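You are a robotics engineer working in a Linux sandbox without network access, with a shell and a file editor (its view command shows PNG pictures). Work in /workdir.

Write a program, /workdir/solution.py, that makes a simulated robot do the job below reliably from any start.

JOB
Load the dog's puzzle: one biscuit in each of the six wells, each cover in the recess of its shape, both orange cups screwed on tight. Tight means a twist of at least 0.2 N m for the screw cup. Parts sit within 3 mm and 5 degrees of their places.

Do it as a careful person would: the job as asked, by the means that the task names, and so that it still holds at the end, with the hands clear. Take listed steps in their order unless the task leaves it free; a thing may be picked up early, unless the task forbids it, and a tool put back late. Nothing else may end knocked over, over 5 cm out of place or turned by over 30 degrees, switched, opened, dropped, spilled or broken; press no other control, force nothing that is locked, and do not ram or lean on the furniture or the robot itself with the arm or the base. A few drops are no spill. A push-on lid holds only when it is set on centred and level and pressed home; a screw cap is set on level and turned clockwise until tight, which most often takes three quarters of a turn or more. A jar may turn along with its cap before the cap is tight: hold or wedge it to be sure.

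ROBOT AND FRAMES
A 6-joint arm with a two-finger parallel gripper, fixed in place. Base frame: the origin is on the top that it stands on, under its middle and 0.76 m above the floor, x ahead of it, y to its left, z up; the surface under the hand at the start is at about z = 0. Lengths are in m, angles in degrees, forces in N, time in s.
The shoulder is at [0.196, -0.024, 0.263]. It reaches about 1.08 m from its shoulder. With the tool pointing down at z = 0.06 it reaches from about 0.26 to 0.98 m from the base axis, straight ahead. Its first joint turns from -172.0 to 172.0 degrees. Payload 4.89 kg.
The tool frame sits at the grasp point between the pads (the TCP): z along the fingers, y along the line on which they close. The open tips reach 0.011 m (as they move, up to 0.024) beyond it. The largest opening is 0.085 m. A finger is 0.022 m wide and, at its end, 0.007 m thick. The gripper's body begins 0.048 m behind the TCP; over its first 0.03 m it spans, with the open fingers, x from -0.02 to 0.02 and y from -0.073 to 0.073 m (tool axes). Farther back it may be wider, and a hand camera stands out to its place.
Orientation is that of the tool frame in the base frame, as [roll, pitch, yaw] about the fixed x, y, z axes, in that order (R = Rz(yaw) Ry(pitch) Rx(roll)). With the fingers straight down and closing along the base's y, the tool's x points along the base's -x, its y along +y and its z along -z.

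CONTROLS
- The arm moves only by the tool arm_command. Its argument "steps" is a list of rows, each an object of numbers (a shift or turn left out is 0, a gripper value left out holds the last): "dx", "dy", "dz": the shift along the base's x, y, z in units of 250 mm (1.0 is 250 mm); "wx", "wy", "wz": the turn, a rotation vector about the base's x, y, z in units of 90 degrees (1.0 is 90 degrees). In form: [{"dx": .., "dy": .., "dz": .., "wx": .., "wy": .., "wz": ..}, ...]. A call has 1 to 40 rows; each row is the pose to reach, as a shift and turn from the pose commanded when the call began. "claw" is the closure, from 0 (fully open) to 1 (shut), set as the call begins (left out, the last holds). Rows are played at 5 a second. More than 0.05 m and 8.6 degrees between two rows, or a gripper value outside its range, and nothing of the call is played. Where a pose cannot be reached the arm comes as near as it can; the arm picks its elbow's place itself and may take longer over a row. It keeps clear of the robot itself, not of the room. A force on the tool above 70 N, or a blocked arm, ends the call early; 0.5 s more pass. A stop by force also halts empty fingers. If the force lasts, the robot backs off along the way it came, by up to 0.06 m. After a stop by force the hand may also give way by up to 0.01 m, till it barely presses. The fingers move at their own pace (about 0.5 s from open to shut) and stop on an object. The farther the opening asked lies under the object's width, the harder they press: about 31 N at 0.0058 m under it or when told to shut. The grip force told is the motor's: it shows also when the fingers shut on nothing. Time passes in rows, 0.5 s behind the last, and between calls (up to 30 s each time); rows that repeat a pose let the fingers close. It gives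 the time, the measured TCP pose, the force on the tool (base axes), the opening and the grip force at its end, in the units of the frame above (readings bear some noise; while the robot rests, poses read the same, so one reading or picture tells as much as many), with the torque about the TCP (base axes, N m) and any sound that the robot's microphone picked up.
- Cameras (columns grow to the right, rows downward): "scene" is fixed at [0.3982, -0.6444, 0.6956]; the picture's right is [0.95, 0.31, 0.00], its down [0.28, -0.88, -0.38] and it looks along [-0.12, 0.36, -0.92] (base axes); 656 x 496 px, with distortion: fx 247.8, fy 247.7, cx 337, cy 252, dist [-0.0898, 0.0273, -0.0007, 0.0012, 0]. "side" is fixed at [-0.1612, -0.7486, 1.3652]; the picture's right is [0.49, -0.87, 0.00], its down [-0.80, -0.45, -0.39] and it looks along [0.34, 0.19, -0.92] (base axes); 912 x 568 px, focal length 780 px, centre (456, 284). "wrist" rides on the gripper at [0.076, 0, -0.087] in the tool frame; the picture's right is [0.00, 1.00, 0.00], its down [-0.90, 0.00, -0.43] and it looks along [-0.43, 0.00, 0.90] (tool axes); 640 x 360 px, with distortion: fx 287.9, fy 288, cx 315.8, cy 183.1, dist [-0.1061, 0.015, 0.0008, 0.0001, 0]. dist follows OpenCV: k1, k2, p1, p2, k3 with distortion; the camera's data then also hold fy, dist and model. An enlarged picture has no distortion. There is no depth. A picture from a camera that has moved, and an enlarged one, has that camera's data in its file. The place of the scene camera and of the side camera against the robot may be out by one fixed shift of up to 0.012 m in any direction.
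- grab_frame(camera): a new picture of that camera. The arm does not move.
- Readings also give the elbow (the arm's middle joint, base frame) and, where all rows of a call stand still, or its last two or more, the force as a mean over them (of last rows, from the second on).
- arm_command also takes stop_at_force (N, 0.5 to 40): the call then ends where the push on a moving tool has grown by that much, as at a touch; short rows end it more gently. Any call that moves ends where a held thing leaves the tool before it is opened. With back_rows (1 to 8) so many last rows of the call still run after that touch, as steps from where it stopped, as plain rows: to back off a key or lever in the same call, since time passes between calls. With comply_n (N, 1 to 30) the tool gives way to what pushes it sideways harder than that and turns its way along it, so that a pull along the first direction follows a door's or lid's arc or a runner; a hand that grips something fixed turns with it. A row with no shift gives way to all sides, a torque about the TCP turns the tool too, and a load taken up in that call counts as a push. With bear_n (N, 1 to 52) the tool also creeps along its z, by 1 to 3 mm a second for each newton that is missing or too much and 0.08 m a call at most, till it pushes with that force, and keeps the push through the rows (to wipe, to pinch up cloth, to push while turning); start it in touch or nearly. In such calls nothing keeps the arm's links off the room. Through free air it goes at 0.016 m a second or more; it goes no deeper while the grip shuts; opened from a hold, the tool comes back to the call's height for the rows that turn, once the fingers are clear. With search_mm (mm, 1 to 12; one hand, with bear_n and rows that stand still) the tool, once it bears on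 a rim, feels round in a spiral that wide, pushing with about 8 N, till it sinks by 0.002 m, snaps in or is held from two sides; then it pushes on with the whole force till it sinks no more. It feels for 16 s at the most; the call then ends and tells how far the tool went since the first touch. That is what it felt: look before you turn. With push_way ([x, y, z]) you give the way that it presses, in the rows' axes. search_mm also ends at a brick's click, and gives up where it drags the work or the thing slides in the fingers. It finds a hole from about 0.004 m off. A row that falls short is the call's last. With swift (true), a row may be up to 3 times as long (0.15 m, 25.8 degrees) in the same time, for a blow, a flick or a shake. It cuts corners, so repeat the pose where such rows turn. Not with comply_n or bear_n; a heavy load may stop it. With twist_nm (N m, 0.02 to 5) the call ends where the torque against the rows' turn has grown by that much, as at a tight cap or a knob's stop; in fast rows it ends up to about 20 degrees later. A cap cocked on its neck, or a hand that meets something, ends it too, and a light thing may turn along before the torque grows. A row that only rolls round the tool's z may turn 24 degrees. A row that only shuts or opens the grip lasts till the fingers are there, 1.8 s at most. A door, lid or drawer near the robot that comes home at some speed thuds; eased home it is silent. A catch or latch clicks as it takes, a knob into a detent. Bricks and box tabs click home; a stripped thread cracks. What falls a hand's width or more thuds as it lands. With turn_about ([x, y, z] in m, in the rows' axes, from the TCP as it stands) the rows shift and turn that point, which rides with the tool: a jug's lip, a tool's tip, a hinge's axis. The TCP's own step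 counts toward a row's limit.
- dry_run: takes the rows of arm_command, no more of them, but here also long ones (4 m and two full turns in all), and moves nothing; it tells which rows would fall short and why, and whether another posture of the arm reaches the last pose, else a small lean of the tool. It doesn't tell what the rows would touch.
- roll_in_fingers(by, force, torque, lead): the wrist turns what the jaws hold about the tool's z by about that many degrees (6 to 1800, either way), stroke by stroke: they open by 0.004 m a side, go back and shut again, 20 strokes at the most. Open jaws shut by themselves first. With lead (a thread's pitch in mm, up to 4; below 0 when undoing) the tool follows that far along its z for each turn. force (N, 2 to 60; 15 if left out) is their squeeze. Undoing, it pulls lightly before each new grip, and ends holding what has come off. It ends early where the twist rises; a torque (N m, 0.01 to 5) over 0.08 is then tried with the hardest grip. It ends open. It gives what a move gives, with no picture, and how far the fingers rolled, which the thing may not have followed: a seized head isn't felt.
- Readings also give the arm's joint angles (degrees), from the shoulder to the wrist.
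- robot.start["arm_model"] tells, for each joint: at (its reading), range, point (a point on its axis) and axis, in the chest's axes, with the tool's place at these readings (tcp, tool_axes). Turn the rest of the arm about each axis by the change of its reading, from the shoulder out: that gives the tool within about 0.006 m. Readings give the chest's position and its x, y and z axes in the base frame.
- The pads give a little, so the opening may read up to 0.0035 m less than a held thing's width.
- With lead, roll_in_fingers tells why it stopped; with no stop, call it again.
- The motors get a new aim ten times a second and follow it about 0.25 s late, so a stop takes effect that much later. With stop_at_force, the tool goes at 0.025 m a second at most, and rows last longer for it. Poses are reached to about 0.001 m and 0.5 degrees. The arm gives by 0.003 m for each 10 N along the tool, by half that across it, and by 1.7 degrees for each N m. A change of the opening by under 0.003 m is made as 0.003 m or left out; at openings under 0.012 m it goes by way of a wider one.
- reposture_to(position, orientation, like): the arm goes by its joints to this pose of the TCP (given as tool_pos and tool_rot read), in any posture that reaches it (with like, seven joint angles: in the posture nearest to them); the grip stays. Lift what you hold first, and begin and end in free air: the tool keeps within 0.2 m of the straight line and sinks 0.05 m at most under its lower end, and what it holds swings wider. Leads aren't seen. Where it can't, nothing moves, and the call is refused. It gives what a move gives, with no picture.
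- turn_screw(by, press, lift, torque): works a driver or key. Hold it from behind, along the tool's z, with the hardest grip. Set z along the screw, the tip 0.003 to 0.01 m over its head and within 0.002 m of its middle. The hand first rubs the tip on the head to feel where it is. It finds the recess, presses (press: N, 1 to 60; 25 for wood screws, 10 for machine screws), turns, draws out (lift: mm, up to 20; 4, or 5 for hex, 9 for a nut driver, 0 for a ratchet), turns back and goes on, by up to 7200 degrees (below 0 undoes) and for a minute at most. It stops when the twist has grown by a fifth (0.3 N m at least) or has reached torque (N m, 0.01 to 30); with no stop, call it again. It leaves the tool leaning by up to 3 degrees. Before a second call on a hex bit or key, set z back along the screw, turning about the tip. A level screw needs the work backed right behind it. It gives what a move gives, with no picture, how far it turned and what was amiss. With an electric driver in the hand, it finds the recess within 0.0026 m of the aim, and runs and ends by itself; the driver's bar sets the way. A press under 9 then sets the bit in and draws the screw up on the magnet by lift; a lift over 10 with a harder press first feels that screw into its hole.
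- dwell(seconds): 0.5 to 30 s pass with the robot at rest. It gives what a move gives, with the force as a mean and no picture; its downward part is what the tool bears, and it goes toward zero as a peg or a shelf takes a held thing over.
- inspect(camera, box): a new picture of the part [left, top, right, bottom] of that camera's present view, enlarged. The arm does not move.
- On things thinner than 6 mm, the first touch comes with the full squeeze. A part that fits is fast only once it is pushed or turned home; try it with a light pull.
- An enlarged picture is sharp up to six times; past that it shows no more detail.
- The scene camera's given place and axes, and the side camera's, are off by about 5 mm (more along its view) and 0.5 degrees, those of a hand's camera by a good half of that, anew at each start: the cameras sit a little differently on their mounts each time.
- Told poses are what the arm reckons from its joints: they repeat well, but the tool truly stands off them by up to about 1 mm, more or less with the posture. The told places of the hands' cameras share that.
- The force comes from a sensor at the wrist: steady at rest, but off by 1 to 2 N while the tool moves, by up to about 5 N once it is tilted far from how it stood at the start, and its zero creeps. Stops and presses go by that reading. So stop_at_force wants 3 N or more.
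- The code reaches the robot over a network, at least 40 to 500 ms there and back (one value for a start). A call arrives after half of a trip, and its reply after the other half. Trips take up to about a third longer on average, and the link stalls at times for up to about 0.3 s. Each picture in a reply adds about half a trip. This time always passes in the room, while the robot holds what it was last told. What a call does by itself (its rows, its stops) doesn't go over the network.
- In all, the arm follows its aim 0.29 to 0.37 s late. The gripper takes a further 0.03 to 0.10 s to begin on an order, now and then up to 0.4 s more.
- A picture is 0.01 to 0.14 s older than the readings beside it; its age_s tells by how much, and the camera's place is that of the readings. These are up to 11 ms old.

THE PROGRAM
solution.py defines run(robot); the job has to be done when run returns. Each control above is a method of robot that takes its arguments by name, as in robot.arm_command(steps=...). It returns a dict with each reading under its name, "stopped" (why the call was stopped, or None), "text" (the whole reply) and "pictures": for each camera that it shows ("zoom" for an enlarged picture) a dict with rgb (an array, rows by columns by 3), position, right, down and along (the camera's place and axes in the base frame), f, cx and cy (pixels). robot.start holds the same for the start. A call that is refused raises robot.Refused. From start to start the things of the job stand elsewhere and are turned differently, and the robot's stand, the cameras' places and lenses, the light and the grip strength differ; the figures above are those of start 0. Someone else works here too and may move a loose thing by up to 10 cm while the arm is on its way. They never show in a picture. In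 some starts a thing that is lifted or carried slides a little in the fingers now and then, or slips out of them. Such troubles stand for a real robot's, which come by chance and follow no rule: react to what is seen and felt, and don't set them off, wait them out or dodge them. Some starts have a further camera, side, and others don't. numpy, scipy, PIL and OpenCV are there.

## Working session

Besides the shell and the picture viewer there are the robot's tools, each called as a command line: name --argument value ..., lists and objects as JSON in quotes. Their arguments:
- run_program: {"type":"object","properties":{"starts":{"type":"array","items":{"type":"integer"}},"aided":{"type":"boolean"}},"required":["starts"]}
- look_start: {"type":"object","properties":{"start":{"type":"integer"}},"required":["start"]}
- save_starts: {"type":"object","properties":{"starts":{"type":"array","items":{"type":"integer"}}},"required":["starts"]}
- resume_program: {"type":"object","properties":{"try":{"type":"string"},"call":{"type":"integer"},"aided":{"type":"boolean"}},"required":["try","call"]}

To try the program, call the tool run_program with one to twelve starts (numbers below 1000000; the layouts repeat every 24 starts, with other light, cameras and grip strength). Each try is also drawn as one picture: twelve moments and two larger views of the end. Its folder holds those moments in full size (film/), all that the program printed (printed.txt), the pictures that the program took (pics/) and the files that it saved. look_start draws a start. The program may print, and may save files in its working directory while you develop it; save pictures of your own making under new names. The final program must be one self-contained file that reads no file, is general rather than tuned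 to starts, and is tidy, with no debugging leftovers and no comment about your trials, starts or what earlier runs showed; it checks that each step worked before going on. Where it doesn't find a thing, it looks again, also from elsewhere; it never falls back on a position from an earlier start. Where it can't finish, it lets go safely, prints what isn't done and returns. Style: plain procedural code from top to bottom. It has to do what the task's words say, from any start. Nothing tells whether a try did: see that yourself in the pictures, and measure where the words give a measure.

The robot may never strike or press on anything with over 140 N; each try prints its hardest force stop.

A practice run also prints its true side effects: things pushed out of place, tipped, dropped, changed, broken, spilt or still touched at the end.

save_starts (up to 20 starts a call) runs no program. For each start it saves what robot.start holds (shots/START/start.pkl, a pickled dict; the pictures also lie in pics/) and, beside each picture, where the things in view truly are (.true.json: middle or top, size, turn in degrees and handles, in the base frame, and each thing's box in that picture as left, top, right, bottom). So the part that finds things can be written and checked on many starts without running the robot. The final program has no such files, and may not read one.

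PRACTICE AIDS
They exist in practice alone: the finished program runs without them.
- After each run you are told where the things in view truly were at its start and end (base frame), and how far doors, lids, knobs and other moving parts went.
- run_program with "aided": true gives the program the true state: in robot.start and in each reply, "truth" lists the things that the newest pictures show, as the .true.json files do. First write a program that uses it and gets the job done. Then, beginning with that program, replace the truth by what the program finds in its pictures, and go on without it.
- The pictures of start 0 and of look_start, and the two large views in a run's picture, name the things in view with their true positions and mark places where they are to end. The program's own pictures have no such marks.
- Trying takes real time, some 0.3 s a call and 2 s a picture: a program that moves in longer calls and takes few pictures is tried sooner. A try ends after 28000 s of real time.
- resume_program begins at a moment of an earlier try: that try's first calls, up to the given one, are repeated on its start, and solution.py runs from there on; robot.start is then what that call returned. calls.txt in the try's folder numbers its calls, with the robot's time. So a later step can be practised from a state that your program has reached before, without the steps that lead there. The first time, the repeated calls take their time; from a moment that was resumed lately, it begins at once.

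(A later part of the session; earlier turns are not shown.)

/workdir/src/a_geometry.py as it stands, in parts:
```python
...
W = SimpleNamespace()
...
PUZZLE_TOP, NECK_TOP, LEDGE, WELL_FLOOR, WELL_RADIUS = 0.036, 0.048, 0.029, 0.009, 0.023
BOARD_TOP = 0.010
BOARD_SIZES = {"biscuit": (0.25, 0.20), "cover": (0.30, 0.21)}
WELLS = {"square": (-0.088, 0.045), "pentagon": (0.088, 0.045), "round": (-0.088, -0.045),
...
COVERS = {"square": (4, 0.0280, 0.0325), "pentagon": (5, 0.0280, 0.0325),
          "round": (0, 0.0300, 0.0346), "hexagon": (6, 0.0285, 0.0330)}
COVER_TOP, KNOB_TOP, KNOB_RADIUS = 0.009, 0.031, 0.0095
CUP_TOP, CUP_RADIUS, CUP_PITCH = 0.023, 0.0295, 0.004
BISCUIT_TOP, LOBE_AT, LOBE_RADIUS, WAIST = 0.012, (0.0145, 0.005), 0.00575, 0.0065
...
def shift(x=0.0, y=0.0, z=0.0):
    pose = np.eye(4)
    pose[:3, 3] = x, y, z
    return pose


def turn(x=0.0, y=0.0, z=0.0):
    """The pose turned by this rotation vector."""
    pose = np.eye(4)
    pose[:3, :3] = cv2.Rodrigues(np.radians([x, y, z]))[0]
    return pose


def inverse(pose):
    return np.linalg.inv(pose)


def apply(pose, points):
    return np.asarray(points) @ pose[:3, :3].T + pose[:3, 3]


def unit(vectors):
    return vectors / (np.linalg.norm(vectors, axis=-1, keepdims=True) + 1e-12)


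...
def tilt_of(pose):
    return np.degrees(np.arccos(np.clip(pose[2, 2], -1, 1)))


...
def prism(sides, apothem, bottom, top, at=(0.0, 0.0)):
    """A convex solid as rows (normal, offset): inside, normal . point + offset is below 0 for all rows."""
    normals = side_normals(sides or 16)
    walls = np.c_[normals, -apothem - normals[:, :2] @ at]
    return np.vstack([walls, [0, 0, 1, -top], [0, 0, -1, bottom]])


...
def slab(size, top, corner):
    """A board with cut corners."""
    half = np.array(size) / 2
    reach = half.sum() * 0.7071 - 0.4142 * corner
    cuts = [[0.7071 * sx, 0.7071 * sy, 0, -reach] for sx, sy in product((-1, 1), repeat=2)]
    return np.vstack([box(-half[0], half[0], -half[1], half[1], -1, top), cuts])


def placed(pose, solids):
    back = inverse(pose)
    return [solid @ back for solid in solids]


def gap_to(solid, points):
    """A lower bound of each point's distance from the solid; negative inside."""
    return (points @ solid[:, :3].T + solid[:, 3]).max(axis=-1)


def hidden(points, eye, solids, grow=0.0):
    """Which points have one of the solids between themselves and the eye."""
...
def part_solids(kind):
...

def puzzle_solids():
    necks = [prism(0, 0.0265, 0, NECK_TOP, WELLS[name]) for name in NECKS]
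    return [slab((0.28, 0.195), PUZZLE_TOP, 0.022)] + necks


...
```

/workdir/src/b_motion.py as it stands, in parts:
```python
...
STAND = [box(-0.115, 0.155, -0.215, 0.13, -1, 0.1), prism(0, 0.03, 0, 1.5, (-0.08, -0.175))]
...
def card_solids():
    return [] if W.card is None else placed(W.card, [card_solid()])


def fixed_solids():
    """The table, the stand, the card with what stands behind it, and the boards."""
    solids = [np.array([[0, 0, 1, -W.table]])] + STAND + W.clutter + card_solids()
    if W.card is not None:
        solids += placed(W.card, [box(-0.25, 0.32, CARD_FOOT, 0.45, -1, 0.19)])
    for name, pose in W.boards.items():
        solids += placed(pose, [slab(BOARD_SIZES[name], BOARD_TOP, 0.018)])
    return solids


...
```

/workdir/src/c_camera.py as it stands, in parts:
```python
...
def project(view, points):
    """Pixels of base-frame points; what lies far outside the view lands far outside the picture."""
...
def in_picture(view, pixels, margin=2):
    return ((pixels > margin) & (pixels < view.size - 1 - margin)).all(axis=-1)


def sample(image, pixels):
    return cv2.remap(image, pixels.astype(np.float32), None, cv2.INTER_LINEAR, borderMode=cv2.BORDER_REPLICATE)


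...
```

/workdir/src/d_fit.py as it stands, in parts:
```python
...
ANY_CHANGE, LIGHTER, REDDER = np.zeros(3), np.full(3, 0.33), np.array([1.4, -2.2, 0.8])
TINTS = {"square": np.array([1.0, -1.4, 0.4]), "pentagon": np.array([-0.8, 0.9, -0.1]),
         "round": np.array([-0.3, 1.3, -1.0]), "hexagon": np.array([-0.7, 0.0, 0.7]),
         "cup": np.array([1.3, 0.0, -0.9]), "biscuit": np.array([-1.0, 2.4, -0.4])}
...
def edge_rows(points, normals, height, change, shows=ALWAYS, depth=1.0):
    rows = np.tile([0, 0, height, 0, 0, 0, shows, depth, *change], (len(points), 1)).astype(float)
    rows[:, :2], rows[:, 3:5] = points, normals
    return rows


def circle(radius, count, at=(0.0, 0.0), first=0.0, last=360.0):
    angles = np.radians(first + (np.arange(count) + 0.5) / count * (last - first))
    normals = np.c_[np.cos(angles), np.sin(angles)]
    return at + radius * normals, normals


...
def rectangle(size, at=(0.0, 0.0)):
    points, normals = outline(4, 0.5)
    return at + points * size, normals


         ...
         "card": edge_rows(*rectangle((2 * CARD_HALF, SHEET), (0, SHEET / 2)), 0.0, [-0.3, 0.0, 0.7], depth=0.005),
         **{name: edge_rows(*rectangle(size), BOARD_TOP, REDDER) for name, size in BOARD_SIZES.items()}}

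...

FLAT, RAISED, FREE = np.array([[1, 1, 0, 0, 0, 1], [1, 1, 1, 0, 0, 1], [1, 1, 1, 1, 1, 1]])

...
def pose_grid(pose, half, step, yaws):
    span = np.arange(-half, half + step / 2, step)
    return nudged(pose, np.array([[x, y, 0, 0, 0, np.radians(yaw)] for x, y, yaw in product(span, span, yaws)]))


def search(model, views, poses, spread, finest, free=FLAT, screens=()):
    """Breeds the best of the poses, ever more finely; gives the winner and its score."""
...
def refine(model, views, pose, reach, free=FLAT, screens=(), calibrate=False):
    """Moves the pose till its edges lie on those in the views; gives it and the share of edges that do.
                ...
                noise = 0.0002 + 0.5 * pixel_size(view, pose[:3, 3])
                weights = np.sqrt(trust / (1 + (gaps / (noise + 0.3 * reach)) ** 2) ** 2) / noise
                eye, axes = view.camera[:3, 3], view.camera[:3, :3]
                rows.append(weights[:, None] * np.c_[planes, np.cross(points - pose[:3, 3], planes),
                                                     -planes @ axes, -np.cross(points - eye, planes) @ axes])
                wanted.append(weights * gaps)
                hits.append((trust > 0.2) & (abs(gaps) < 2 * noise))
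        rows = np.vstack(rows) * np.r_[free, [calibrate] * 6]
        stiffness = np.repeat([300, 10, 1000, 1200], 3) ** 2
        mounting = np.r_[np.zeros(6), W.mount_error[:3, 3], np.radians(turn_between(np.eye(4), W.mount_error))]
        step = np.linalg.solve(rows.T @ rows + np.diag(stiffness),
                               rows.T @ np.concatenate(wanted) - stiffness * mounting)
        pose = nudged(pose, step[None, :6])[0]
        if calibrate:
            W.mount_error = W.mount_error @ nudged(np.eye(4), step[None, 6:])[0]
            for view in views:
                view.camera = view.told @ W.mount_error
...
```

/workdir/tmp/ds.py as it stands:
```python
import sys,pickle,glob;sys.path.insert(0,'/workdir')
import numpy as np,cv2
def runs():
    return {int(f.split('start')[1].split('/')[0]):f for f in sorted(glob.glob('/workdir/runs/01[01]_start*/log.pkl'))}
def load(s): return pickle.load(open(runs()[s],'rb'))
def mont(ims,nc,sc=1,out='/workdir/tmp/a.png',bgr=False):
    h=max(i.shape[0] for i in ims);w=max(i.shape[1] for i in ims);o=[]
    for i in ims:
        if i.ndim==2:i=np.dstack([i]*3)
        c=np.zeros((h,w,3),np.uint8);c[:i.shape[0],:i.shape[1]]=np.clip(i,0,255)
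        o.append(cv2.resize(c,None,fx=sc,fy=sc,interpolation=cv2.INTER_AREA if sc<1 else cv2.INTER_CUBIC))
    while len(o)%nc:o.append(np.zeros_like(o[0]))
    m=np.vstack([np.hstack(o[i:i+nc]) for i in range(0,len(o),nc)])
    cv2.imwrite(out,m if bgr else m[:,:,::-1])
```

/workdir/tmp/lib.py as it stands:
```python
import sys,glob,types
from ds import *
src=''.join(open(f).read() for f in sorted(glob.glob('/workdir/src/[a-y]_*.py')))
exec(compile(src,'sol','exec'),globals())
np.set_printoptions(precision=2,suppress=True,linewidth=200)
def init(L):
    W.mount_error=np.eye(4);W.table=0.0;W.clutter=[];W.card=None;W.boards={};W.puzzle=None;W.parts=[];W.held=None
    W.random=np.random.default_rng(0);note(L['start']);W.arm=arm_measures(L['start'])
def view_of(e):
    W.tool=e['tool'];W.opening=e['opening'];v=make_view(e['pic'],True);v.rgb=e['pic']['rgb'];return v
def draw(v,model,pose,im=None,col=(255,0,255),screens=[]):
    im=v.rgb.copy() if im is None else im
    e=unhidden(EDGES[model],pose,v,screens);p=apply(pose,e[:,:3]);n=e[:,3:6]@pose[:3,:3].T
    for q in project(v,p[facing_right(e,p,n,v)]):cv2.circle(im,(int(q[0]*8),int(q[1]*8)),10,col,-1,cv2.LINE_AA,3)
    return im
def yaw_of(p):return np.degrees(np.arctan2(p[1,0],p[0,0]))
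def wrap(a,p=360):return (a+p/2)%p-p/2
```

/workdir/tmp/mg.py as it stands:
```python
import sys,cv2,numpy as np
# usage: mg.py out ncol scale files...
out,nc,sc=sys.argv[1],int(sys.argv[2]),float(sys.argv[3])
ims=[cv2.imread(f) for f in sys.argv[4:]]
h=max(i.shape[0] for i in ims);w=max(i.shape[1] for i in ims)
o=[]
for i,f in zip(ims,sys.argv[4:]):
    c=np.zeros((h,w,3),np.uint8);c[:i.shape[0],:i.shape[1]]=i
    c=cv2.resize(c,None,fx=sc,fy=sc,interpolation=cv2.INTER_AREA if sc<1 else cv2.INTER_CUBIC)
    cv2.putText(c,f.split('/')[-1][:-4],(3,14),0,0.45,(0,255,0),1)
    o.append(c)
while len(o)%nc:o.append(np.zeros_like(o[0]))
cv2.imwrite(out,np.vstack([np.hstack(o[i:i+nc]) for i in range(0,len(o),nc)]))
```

View /workdir/tmp/a.png

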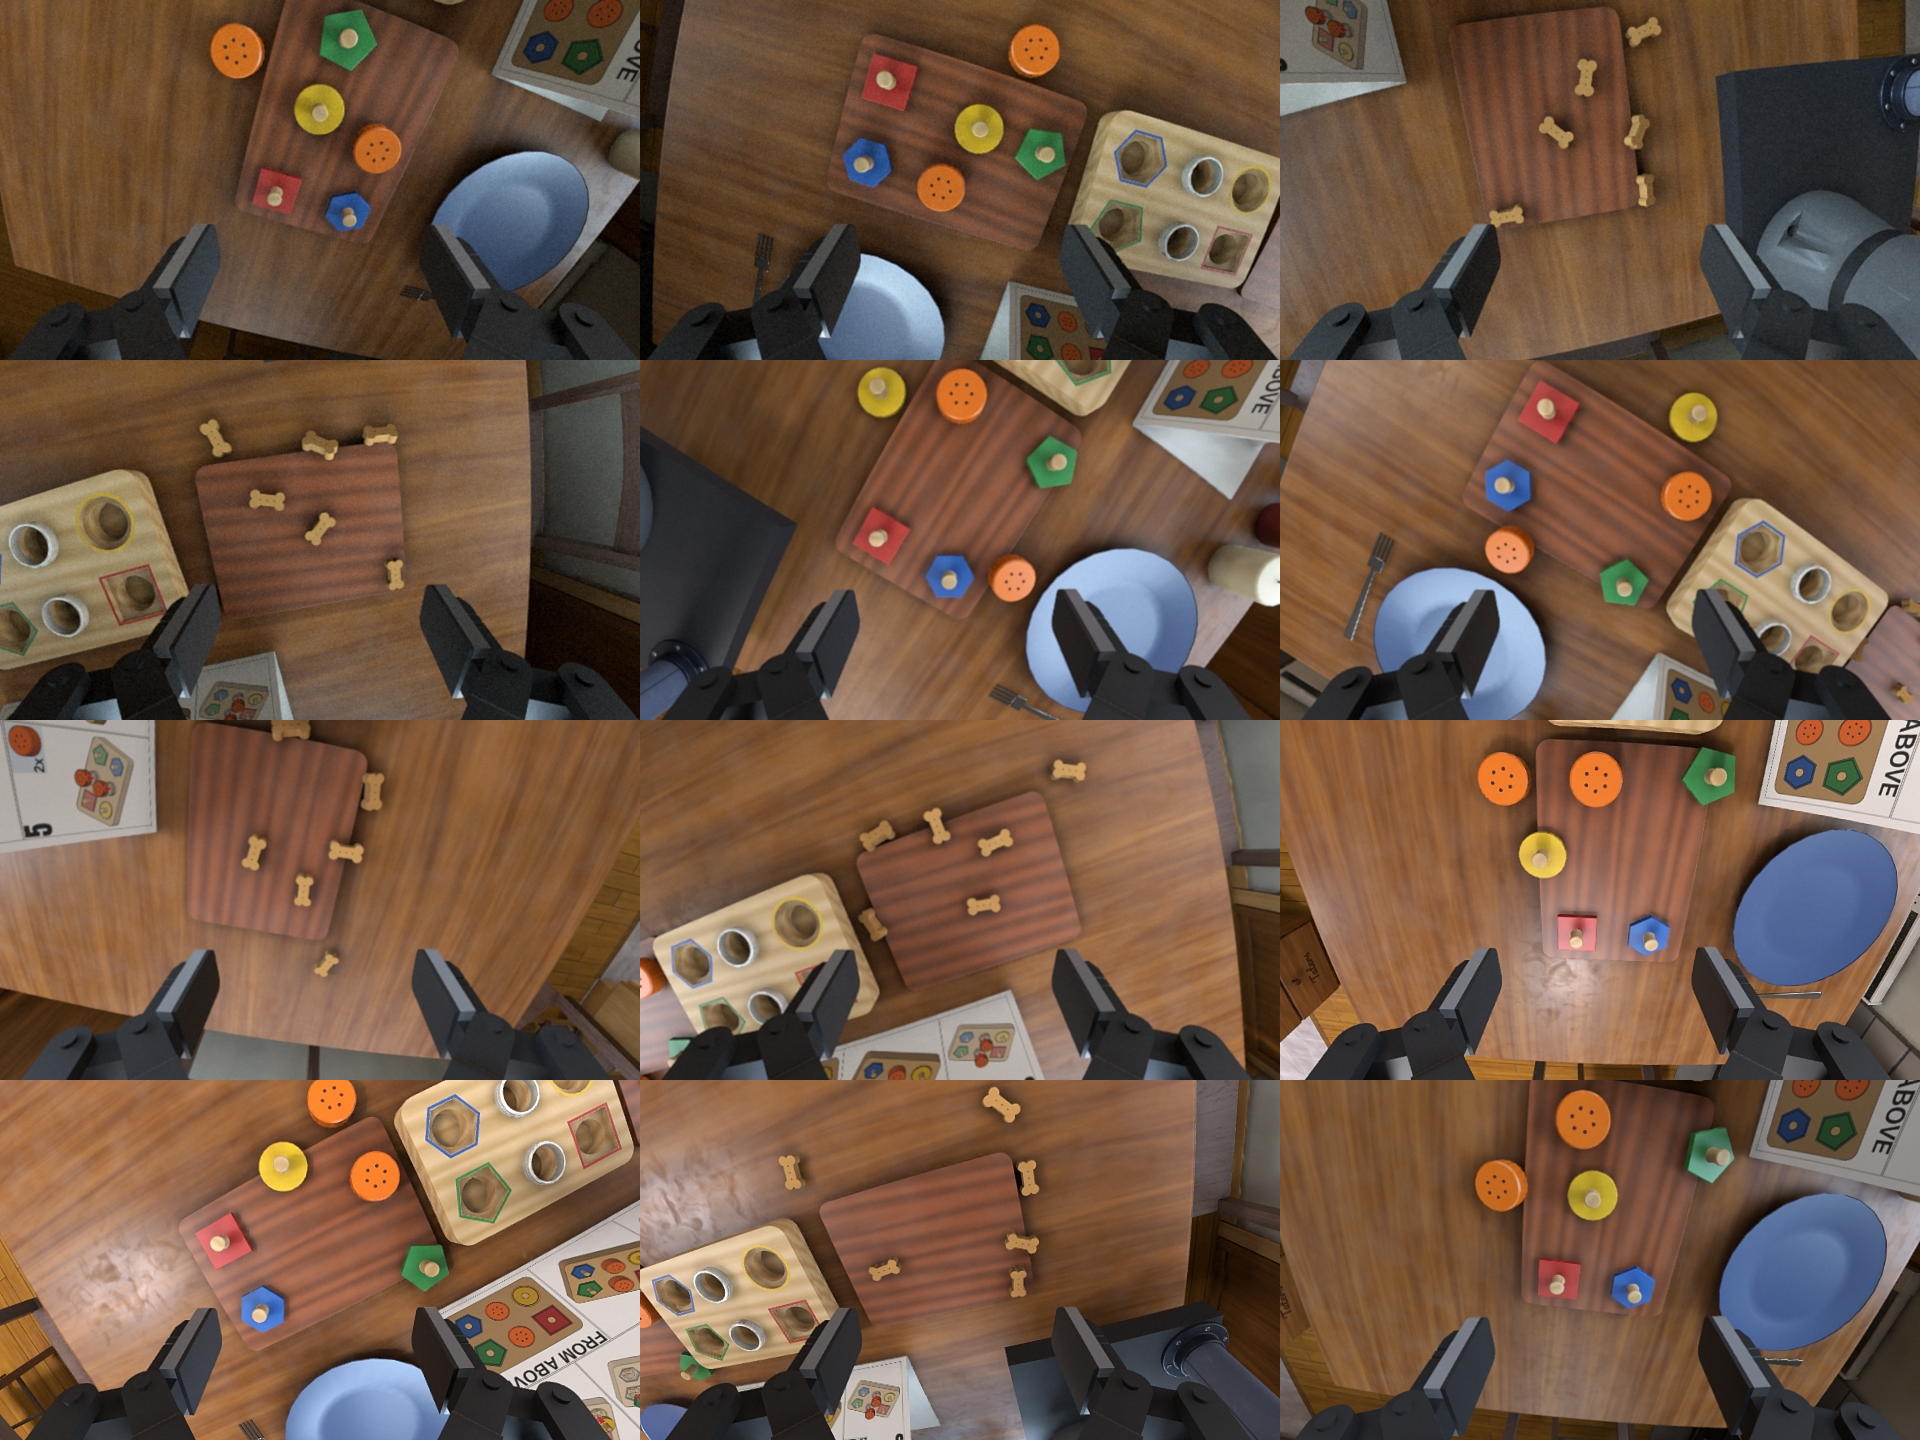

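```bash
cd /workdir && python - <<'E'
p='src/d_fit.py';s=open(p).read()
s=s.replace("np.repeat([300, 10, 1000, 1200], 3)","np.repeat([300, 10, 600, 700], 3)")
s=s.replace('''         **{name: edge_rows(*rectangle(size), BOARD_TOP, REDDER) for name, size in BOARD_SIZES.items()}}''',
'''         "plate": edge_rows(*circle(PLATE_RADIUS, 36), PLATE_TOP, 0.4 * TINTS["hexagon"]),
         **{name: edge_rows(*rectangle(size), BOARD_TOP, REDDER) for name, size in BOARD_SIZES.items()}}''')
open(p,'w').write(s)
p='src/a_geometry.py';s=open(p).read()
s=s.replace('''BOARD_TOP = 0.010
BOARD_SIZES = {"biscuit": (0.25, 0.20), "cover": (0.30, 0.21)}''','''BOARD_TOP, BOARD_SIZES = 0.010, {"small board": (0.25, 0.20), "large board": (0.30, 0.21)}
PLATE_TOP, PLATE_RADIUS = 0.026, 0.13''')
s=s.replace('''def puzzle_solids():''','''def prop_solid(name):
    return prism(0, PLATE_RADIUS, -1, PLATE_TOP) if name == "plate" else slab(BOARD_SIZES[name], BOARD_TOP, 0.018)


def puzzle_solids():''')
open(p,'w').write(s)
p='src/b_motion.py';s=open(p).read()
s=s.replace('''    for name, pose in W.boards.items():
        solids += placed(pose, [slab(BOARD_SIZES[name], BOARD_TOP, 0.018)])
''','''    for name, pose in W.props.items():
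        solids += placed(pose, [prop_solid(name)])
''').replace("and the boards.","the boards and the plate.")
open(p,'w').write(s)
E
cat > src/e_find.py <<'E'
# ---------------------------------------------------------------- finding the parts

# Log colour of each kind, less that of the puzzle's wood.
COLOURS = {"square": (-0.03, -0.73, -0.53), "pentagon": (-0.99, -0.19, -0.41), "round": (0.07, 0.06, -0.78),
           "hexagon": (-0.95, -0.36, 0.37), "cup": (0.16, -0.24, -0.81), "biscuit": (-0.07, -0.19, -0.37)}
TOPS = {"biscuit": BISCUIT_TOP, "cup": CUP_TOP, **dict.fromkeys(COVERS, COVER_TOP)}


def colours_at(view, points):
    return sample(view.image, project(view, points)[None])[0]


def hue_of(colour):
    return colour - np.mean(colour, axis=-1, keepdims=True)


def looks_like(kind, pose, view):
    """Whether the top of a part at this pose has more nearly its own hue than another kind's."""
    spots = circle(0.004 if kind == "biscuit" else 0.021, 12)[0] * (3.5 if kind == "biscuit" else 1, 1)
    colour = np.median(colours_at(view, apply(pose, np.c_[spots, np.full(12, TOPS[kind])])), axis=0)
    hue = hue_of(colour - W.wood)
    own = hue_of(np.array(COLOURS[kind]))
    if kind == "biscuit":
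        return np.linalg.norm(hue - own) < 0.2 and (colour - W.wood)[1] > -1.2
    return unit(hue) @ unit(own) > 0.9 and hue @ own > 0.4 * own @ own


def ground_under(point):
    """The height of what a thing at this point would lie on."""
    tops = placed(W.puzzle, puzzle_solids()[:1]) + [placed(pose, [prop_solid(name)])[0] for name, pose in W.props.items()]
    heights = [PUZZLE_TOP] + [BOARD_TOP] * len(W.props)
    spot = np.array([point[0], point[1], 0.0])
    return max([0.0] + [height for top, height in zip(tops, heights) if gap_to(top, spot) < 0])


def screens_for(part=None):
    """What can stand between the camera and a part."""
    others = [solid for other in W.parts if other is not part for solid in placed(other.pose, part_solids(other.kind))]
    return STAND + card_solids() + others


def likely_spots(kind, view, centre, half):
    """Points near the centre where a patch of the kind's colour stands out, the plainest first."""
    step = 0.002
    span = np.arange(-half, half, step)
    grid = np.dstack([*np.meshgrid(span + centre[0], span + centre[1]), np.full((len(span),) * 2, TOPS[kind] + 0.008)])
    pixels = project(view, grid)
    tint = sample(view.image, pixels) @ TINTS[kind].astype(np.float32)
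    size = (0.005 if kind == "biscuit" else 0.016) / step
    relief = cv2.GaussianBlur(tint, (0, 0), size) - cv2.GaussianBlur(tint, (0, 0), 2.5 * size)
    peaks = (relief == cv2.dilate(relief, np.ones((17, 17)))) & (relief > 0.04) & in_picture(view, pixels, 8)
    spots = grid[peaks][np.argsort(-relief[peaks])]
    return spots[~hidden(spots, view.camera[:3, 3], view.hand + STAND + card_solids(), 0.002)]


def parts_in(view, kind, centre, half):
    """The parts of this kind that the view shows near the centre, each with its score."""
    found = []
    for spot in likely_spots(kind, view, centre, half)[:24 if kind == "biscuit" else 4]:
        eye, ground = view.camera[:3, 3], ground_under(spot)
        spot = spot + (eye - spot) * (ground + TOPS[kind] - spot[2]) / (eye - spot)[2]
        poses = pose_grid(shift(spot[0], spot[1], ground), 0.009, 0.003, range(0, 180, 12))
        pose, score = search(kind, [view], poses, 0.003, 0.001, screens=STAND + card_solids())
        if score > 0.25 and looks_like(kind, pose, view):
            found.append(SimpleNamespace(kind=kind, pose=pose, score=score))
    return found


E
cat > tmp/t3.py <<'E'
from lib import *
import time
cal=pickle.load(open('cal.pkl','rb'));ims=[]
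KN={'bone biscuit':'biscuit','screw cup':'cup',**{k+' cover':k for k in COVERS}}
good={};bad={};miss=[]
for s in runs():
    L=load(s);init(L);T=L['truth'];W.mount_error=cal[s]['he'];W.puzzle=cal[s]['pz'];W.card=cal[s]['card'];W.props={}
    for t in T:
        if 'board' in t['name']:W.props['small board' if 'bis' in t['name'] else 'large board']=shift(*t['centre'][:2])@turn(z=t['yaw'])
    v=view_of(L['log'][1]);W.wood=np.median(colours_at(v,apply(W.puzzle,[[x,y,.036] for x in(-.044,.044) for y in(-.01,0,.01,.08,-.08)])),0)
    t0=time.time()
    for e in L['log']:
        if e['tag'] not in('covers','biscuits'):continue
        v=view_of(e);c=np.mean([t['centre'] for t in T if t['name'] in KN and (t['name']=='bone biscuit')==(e['tag']=='biscuits')],0)
        for kind in TOPS:
            F=parts_in(v,kind,c,0.3)
            TT=[t for t in T if KN.get(t['name'])==kind]
            for f in F:
                d=min(np.hypot(*(f.pose[:2,3]-t['centre'][:2])) for t in TT)
                (good if d<.015 else bad).setdefault(kind,[]).append((round(f.score,2),round(d*1e3),s))
                if d>=.015 and len(ims)<16:
                    p=project(v,f.pose[:3,3]).astype(int);im=cv2.copyMakeBorder(draw(v,kind,f.pose),50,50,50,50,0);ims.append(im[p[1]:p[1]+100,p[0]:p[0]+100])
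            for t in TT:
                P=np.array([t['centre']])
                if in_picture(v,project(v,P),15)[0] and not hidden(P,v.camera[:3,3],v.hand,.005)[0] and np.hypot(*(P[0]-c)[:2])<.3 and not any(np.hypot(*(f.pose[:2,3]-t['centre'][:2]))<.015 for f in F):miss.append((s,kind,t['tilt']))
print('%.1fs'%(time.time()-t0))
for k in good:a=np.array(good[k]);print(k,len(a),'score',np.percentile(a[:,0],[0,5,20,50]),'err',np.percentile(a[:,1],[50,90,100]),'BAD',sorted(float(b[0]) for b in bad.get(k,[])))
print(miss)
if ims:mont(ims,8,2)
E
cd tmp && python t3.py
```

```text
5.9s
cup 48 score [0.68 0.71 0.78 0.8 ] err [1. 3. 5.] BAD [0.25, 0.49, 0.49, 0.49, 0.5, 0.51, 0.52, 0.53, 0.53, 0.54, 0.55, 0.55, 0.57, 0.57, 0.58, 0.58, 0.59, 0.6, 0.61, 0.61, 0.61, 0.62, 0.63]
square 24 score [0.6  0.62 0.65 0.72] err [1.  2.7 5. ] BAD []
pentagon 26 score [0.58 0.61 0.77 0.78] err [4. 5. 7.] BAD []
round 25 score [0.74 0.74 0.76 0.76] err [2.  2.6 3. ] BAD [0.38, 0.38, 0.39, 0.4, 0.42, 0.42, 0.42, 0.42, 0.44, 0.44, 0.44, 0.45, 0.46, 0.46, 0.47, 0.47, 0.47, 0.47, 0.48, 0.48, 0.49, 0.49, 0.49, 0.49, 0.49, 0.5, 0.5, 0.51, 0.51, 0.51, 0.51, 0.51, 0.52, 0.52, 0.52, 0.53, 0.54, 0.54, 0.55, 0.56, 0.57, 0.57, 0.6]
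hexagon 26 score [0.76 0.77 0.78 0.79] err [2. 3. 4.] BAD []
biscuit 151 score [0.25 0.32 0.48 0.64] err [ 1.  4. 10.] BAD [0.25, 0.25, 0.25, 0.25, 0.26, 0.26, 0.26, 0.26, 0.27, 0.27, 0.27, 0.28, 0.28, 0.28, 0.29, 0.3]
[(37, 'biscuit', 28), (37, 'biscuit', 28), (24, 'biscuit', 36), (24, 'biscuit', 31), (24, 'biscuit', 36), (24, 'biscuit', 31), (26, 'cup', 13), (26, 'cup', 13), (30, 'square', 12), (30, 'biscuit', 19), (44, 'square', 0), (47, 'biscuit', 21)]
```

View /workdir/tmp/a.png

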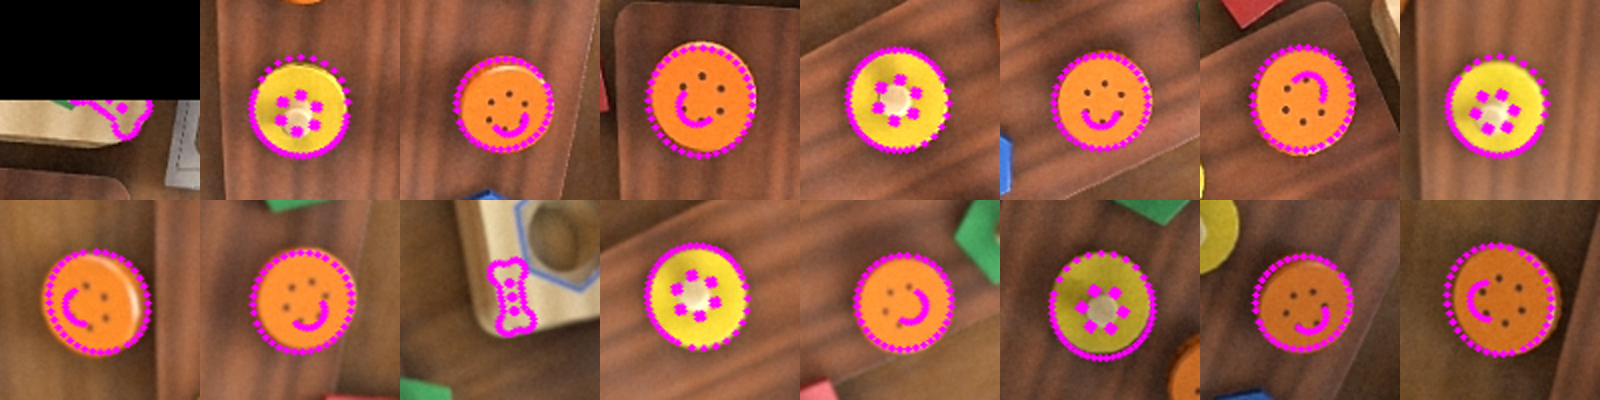

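```bash
cd /workdir && python - <<'E'
p='src/e_find.py';s=open(p).read()
a=s.index('# Log colour of each');b=s.index('TOPS =')
s=s[:a]+'''# The range of hue angles of each kind, which glare hardly changes, and the log colour of the puzzle's wood.
HUES = {"square": (-25, 25), "pentagon": (115, 178), "round": (73, 105), "hexagon": (-165, -105),
        "cup": (33, 72), "biscuit": (50, 76)}
WOOD = np.array([0.17, 0.07, -0.16])
'''+s[b:]
a=s.index('def hue_of');b=s.index('def ground_under')
s=s[:a]+'''def looks_like(kind, pose, view):
    """Whether the top of a part at this pose has the hue of its kind."""
    spots = circle(0.004, 12)[0] * (3.5, 1) if kind == "biscuit" else circle(0.021, 12)[0]
    red, green, blue = np.median(colours_at(view, apply(pose, np.c_[spots, np.full(12, TOPS[kind])])), axis=0) - W.white
    hue = np.degrees(np.arctan2(green - blue, red - green))
    return HUES[kind][0] < hue < HUES[kind][1] and np.hypot(green - blue, red - green) > 0.25


'''+s[b:]
s=s.replace('''        pose, score = search(kind, [view], poses, 0.003, 0.001, screens=STAND + card_solids())
        if score > 0.25''','''        pose, score = search(kind, [view], poses, 0.003, 0.0015, screens=STAND + card_solids())
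        if score > 0.1:
            pose, score = search(kind, [view], tilts_of(pose, kind), 0.0025, 0.0008, TILTED, STAND + card_solids())
        if score > 0.3''')
s=s.replace('''def parts_in(''','''def tilts_of(pose, kind):
    """The pose, and others with the top in the same place but leaning."""
    top = shift(z=TOPS[kind])
    leans = [(0, 0)] + [lean * way for lean in ((15, 30, 42) if kind == "biscuit" else (8, 16)) for way in circle(1, 8)[0]]
    return np.array([pose @ top @ shift(*offset) @ turn(*lean) @ inverse(top) for lean in leans
                     for offset in product((-0.003, 0, 0.003), repeat=2)])


def parts_in(''')
open(p,'w').write(s)
p='src/d_fit.py';s=open(p).read()
s=s.replace("FLAT, RAISED, FREE = np.array([[1, 1, 0, 0, 0, 1], [1, 1, 1, 0, 0, 1], [1, 1, 1, 1, 1, 1]])","# Which of x, y, z and the three turns a fit may change.\nFLAT, RAISED, TILTED, FREE = np.array([[1, 1, 0, 0, 0, 1], [1, 1, 1, 0, 0, 1], [1, 1, 0, 1, 1, 1], [1] * 6])")
open(p,'w').write(s)
E
cd tmp; sed -i 's/W.wood=np.median/W.white=-WOOD+np.median/' t3.py; python t3.py
```

```text
9.1s
cup 50 score [0.7  0.72 0.78 0.8 ] err [2. 4. 6.] BAD []
square 26 score [0.59 0.63 0.67 0.73] err [1.5 3.5 6. ] BAD []
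pentagon 26 score [0.69 0.69 0.77 0.78] err [4. 5. 7.] BAD []
round 25 score [0.74 0.74 0.76 0.77] err [2. 4. 5.] BAD []
hexagon 26 score [0.77 0.77 0.79 0.79] err [1.5 3.  3. ] BAD []
biscuit 159 score [0.31 0.37 0.5  0.64] err [ 2.  5. 13.] BAD [0.3, 0.31, 0.31, 0.31, 0.32, 0.33]
[]
```

```bash
cd /workdir/tmp && cat > t4.py <<'E'
from lib import *
import time
cal=pickle.load(open('cal.pkl','rb'));ims=[]
KN={'bone biscuit':'biscuit','screw cup':'cup',**{k+' cover':k for k in COVERS}}
MID={'biscuit':.006,'cup':.0115}
for s in runs():
    L=load(s);init(L);T=L['truth'];W.mount_error=cal[s]['he'];W.puzzle=cal[s]['pz'];W.card=cal[s]['card'];W.props={}
    for t in T:
        if 'board' in t['name']:W.props['small board' if 'bis' in t['name'] else 'large board']=shift(*t['centre'][:2])@turn(z=t['yaw'])
    v=view_of(L['log'][1]);W.white=-WOOD+np.median(colours_at(v,apply(W.puzzle,[[x,y,.036] for x in(-.044,.044) for y in(-.01,0,.01,.08,-.08)])),0)
    G={}
    for e in L['log']:
        if isinstance(e['tag'],tuple):G.setdefault(str(e['tag'][1]['centre']),[]).append(e)
    for E in G.values():
        t=E[0]['tag'][1];kind=KN[t['name']];V=[view_of(e) for e in E];t0=time.time()
        c=np.array(t['centre'])+[*W.random.normal(size=2)*.002,0]
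        p=shift(c[0],c[1],ground_under(c))
        p,s0=search(kind,V[:1],pose_grid(p,.009,.003,range(0,180,12)),.003,.0015)
        p,s1=search(kind,V[:1],tilts_of(p,kind),.0025,.0004,FREE);p1,q1=refine(kind,V[:1],p,.001,FREE)
        p,s2=search(kind,V,np.concatenate([tilts_of(p1,kind),p1[None]]),.0025,.0004,FREE);p2,q2=refine(kind,V,p,.001,FREE)
        f=lambda p:str((apply(p,[0,.0033*(kind=='pentagon')*0,MID.get(kind,.0155)])-t['centre'])*1e3)+' t%.0f'%tilt_of(p)
        print(s,kind[:4],'t',t['tilt'],'| %.2f %.2f'%(s1,q1),f(p1),'| %.2f %.2f'%(s2,q2),f(p2),'%.1fs'%(time.time()-t0))
        if q2<.7 or abs(tilt_of(p2)-t['tilt'])>3:ims+=[draw(v,kind,p2)[:,140:500] for v in V]
if ims:mont(ims[:24],6,.8)
E
python t4.py
```

```text
33 bisc t 0 | 0.70 0.82 [-1.31  0.3  -0.31] t0 | 0.46 0.90 [-1.    0.04  1.2 ] t2 0.2s
33 bisc t 0 | 0.76 0.82 [-1.47  0.43 -0.72] t1 | 0.60 0.90 [-1.22  0.2  -0.39] t0 0.2s
33 cup t 0 | 0.77 0.85 [-0.77 -1.75 -3.15] t9 | 0.78 0.89 [-1.8  -0.29 -0.14] t1 0.3s
33 pent t 0 | 0.81 0.83 [-1.93 -3.24 -0.56] t0 | 0.85 0.90 [-1.72 -3.18 -0.03] t1 0.3s
37 squa t 13 | 0.72 0.81 [ 0.03 -1.1   1.73] t12 | 0.77 0.89 [ 0.21 -0.95  0.16] t12 0.3s
37 roun t 0 | 0.79 0.83 [ 0.02 -1.57 -1.9 ] t2 | 0.84 0.90 [-0.06 -1.34 -0.5 ] t1 0.3s
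24 bisc t 36 | 0.61 0.82 [-1.34  0.12  0.02] t38 | 0.53 0.89 [-1.3  -0.   -0.12] t38 0.2s
24 bisc t 31 | 0.67 0.82 [-0.98  0.38 -0.92] t33 | 0.70 0.89 [-1.16  0.37 -2.89] t31 0.2s
24 cup t 0 | 0.83 0.86 [-0.58 -0.51  1.02] t3 | 0.88 0.92 [-0.84 -0.64 -0.06] t1 0.3s
24 hexa t 0 | 0.81 0.81 [-1.03 -0.66 -0.31] t0 | 0.89 0.89 [-0.92 -0.82 -0.48] t0 0.3s
25 bisc t 17 | 0.62 0.82 [-0.27  0.11  2.42] t19 | 0.63 0.90 [-0.17 -0.14  0.29] t18 0.2s
25 bisc t 0 | 0.72 0.82 [ 0.4  -0.45 -0.44] t0 | 0.77 0.90 [ 0.33 -0.5  -0.52] t0 0.2s
25 hexa t 0 | 0.81 0.81 [-0.32 -0.53 -0.9 ] t0 | 0.89 0.89 [-0.36 -0.45 -1.57] t0 0.3s
25 cup t 0 | 0.80 0.86 [-0.01 -0.32 -0.21] t2 | 0.85 0.92 [ 0.14 -0.73 -1.41] t1 0.3s
26 bisc t 28 | 0.27 0.74 [ 1.6  -0.58 -0.09] t29 | 0.22 0.86 [ 1.47 -0.22 -1.3 ] t28 0.2s
26 bisc t 24 | 0.55 0.78 [0.52 0.22 0.01] t23 | 0.53 0.81 [ 0.44  0.24 -1.05] t24 0.2s
26 cup t 13 | 0.84 0.85 [1.18 0.72 0.7 ] t12 | 0.89 0.92 [ 0.94  0.49 -0.92] t11 0.3s
26 pent t 0 | 0.80 0.83 [ 3.34  0.31 -1.21] t0 | 0.85 0.90 [ 3.55  0.25 -2.18] t0 0.3s
27 bisc t 17 | 0.69 0.82 [ 0.44 -0.61  0.56] t18 | 0.78 0.90 [ 0.4  -0.5  -0.82] t17 0.2s
27 bisc t 0 | 0.78 0.82 [-0.46 -0.4  -0.31] t1 | 0.70 0.90 [-0.5  -0.3   0.35] t2 0.2s
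27 hexa t 0 | 0.83 0.83 [ 0.02 -0.64 -0.42] t0 | 0.89 0.90 [-0.02 -0.7  -0.31] t0 0.2s
27 pent t 0 | 0.81 0.83 [-2.45 -3.28 -0.92] t0 | 0.87 0.90 [-2.46 -3.35 -0.79] t0 0.2s
28 pent t 0 | 0.78 0.80 [ 1.16  3.91 -1.77] t1 | 0.86 0.89 [ 1.12  3.89 -1.99] t1 0.2s
28 squa t 0 | 0.72 0.80 [ 0.67  0.95 -1.48] t0 | 0.72 0.80 [ 0.67  0.95 -1.48] t0 0.2s
30 bisc t 0 | 0.73 0.82 [ 1.02  0.18 -0.5 ] t1 | 0.63 0.90 [1.42 0.92 1.76] t3 0.2s
30 pent t 15 | 0.76 0.80 [-0.25 -2.54 -1.11] t15 | 0.84 0.89 [-0.26 -2.4  -0.59] t15 0.2s
30 squa t 12 | 0.75 0.81 [ 0.68 -1.38 -0.01] t11 | 0.80 0.89 [ 0.76 -1.33 -0.89] t11 0.2s
34 cup t 10 | 0.81 0.84 [-1.1   0.74 -0.17] t11 | 0.87 0.91 [-1.19  0.83  0.48] t11 0.2s
34 pent t 0 | 0.80 0.83 [-1.   -2.33 -0.82] t0 | 0.86 0.90 [-1.06 -2.35 -1.43] t0 0.2s
36 bisc t 22 | 0.55 0.82 [1.4  0.11 2.66] t23 | 0.57 0.90 [ 0.86 -0.37  0.14] t22 0.2s
36 cup t 12 | 0.78 0.85 [1.42 0.13 1.17] t12 | 0.86 0.92 [1.16 0.02 0.58] t12 0.2s
36 pent t 0 | 0.81 0.83 [ 1.36 -2.85 -0.39] t0 | 0.84 0.90 [ 1.16 -2.88 -0.7 ] t0 0.2s
44 bisc t 0 | 0.78 0.82 [-0.54  1.4  -0.94] t1 | 0.83 0.90 [-0.61  1.37 -1.04] t0 0.2s
44 bisc t 0 | 0.79 0.82 [-0.52  1.08 -1.  ] t1 | 0.85 0.90 [-0.56  1.07 -1.52] t0 0.2s
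44 cup t 0 | 0.84 0.86 [-1.05  1.68 -0.58] t2 | 0.87 0.92 [-0.79  1.47 -0.83] t1 0.2s
44 cup t 0 | 0.84 0.86 [-0.99  1.26 -0.77] t1 | 0.90 0.92 [-0.96  1.25 -1.01] t0 0.3s
46 bisc t 33 | 0.42 0.81 [-1.33  1.92 -0.3 ] t34 | 0.40 0.90 [-1.32  1.89  0.3 ] t34 0.2s
46 bisc t 17 | 0.75 0.82 [-0.69  1.8   0.06] t18 | 0.70 0.90 [-0.78  1.65  0.34] t17 0.2s
46 bisc t 16 | 0.61 0.82 [0.01 1.44 2.28] t19 | 0.61 0.89 [ 0.09  1.16 -1.11] t17 0.2s
46 pent t 16 | 0.76 0.80 [-3.51  1.09 -2.06] t16 | 0.85 0.89 [-3.42  1.21 -2.34] t15 0.2s
46 cup t 11 | 0.69 0.85 [-1.7   0.46  0.5 ] t12 | 0.88 0.92 [-1.62  0.26 -0.1 ] t11 0.2s
47 cup t 12 | 0.67 0.86 [-1.17 -2.64 -8.98] t4 | 0.81 0.92 [-1.38  0.91  0.52] t12 0.2s
47 pent t 0 | 0.80 0.83 [ 1.38 -1.37  0.08] t0 | 0.85 0.90 [ 1.39 -1.45 -0.85] t0 0.2s
```

```bash
cd /workdir/tmp && python mg.py a.png 7 0.42 ../runs/006_start9/pics/*zoom.png; cat ../runs/006_start9/pics/009_zoom.json
```

```text
{"position": [0.2086, -0.3793, 0.122], "right": [0.5438, 0.8392, 0.0038], "down": [0.7548, -0.4911, 0.4347], "along": [0.3667, -0.2336, -0.9005], "f": 544.3, "cx": 311.0, "cy": 104.6, "age_s": 0.04}
```

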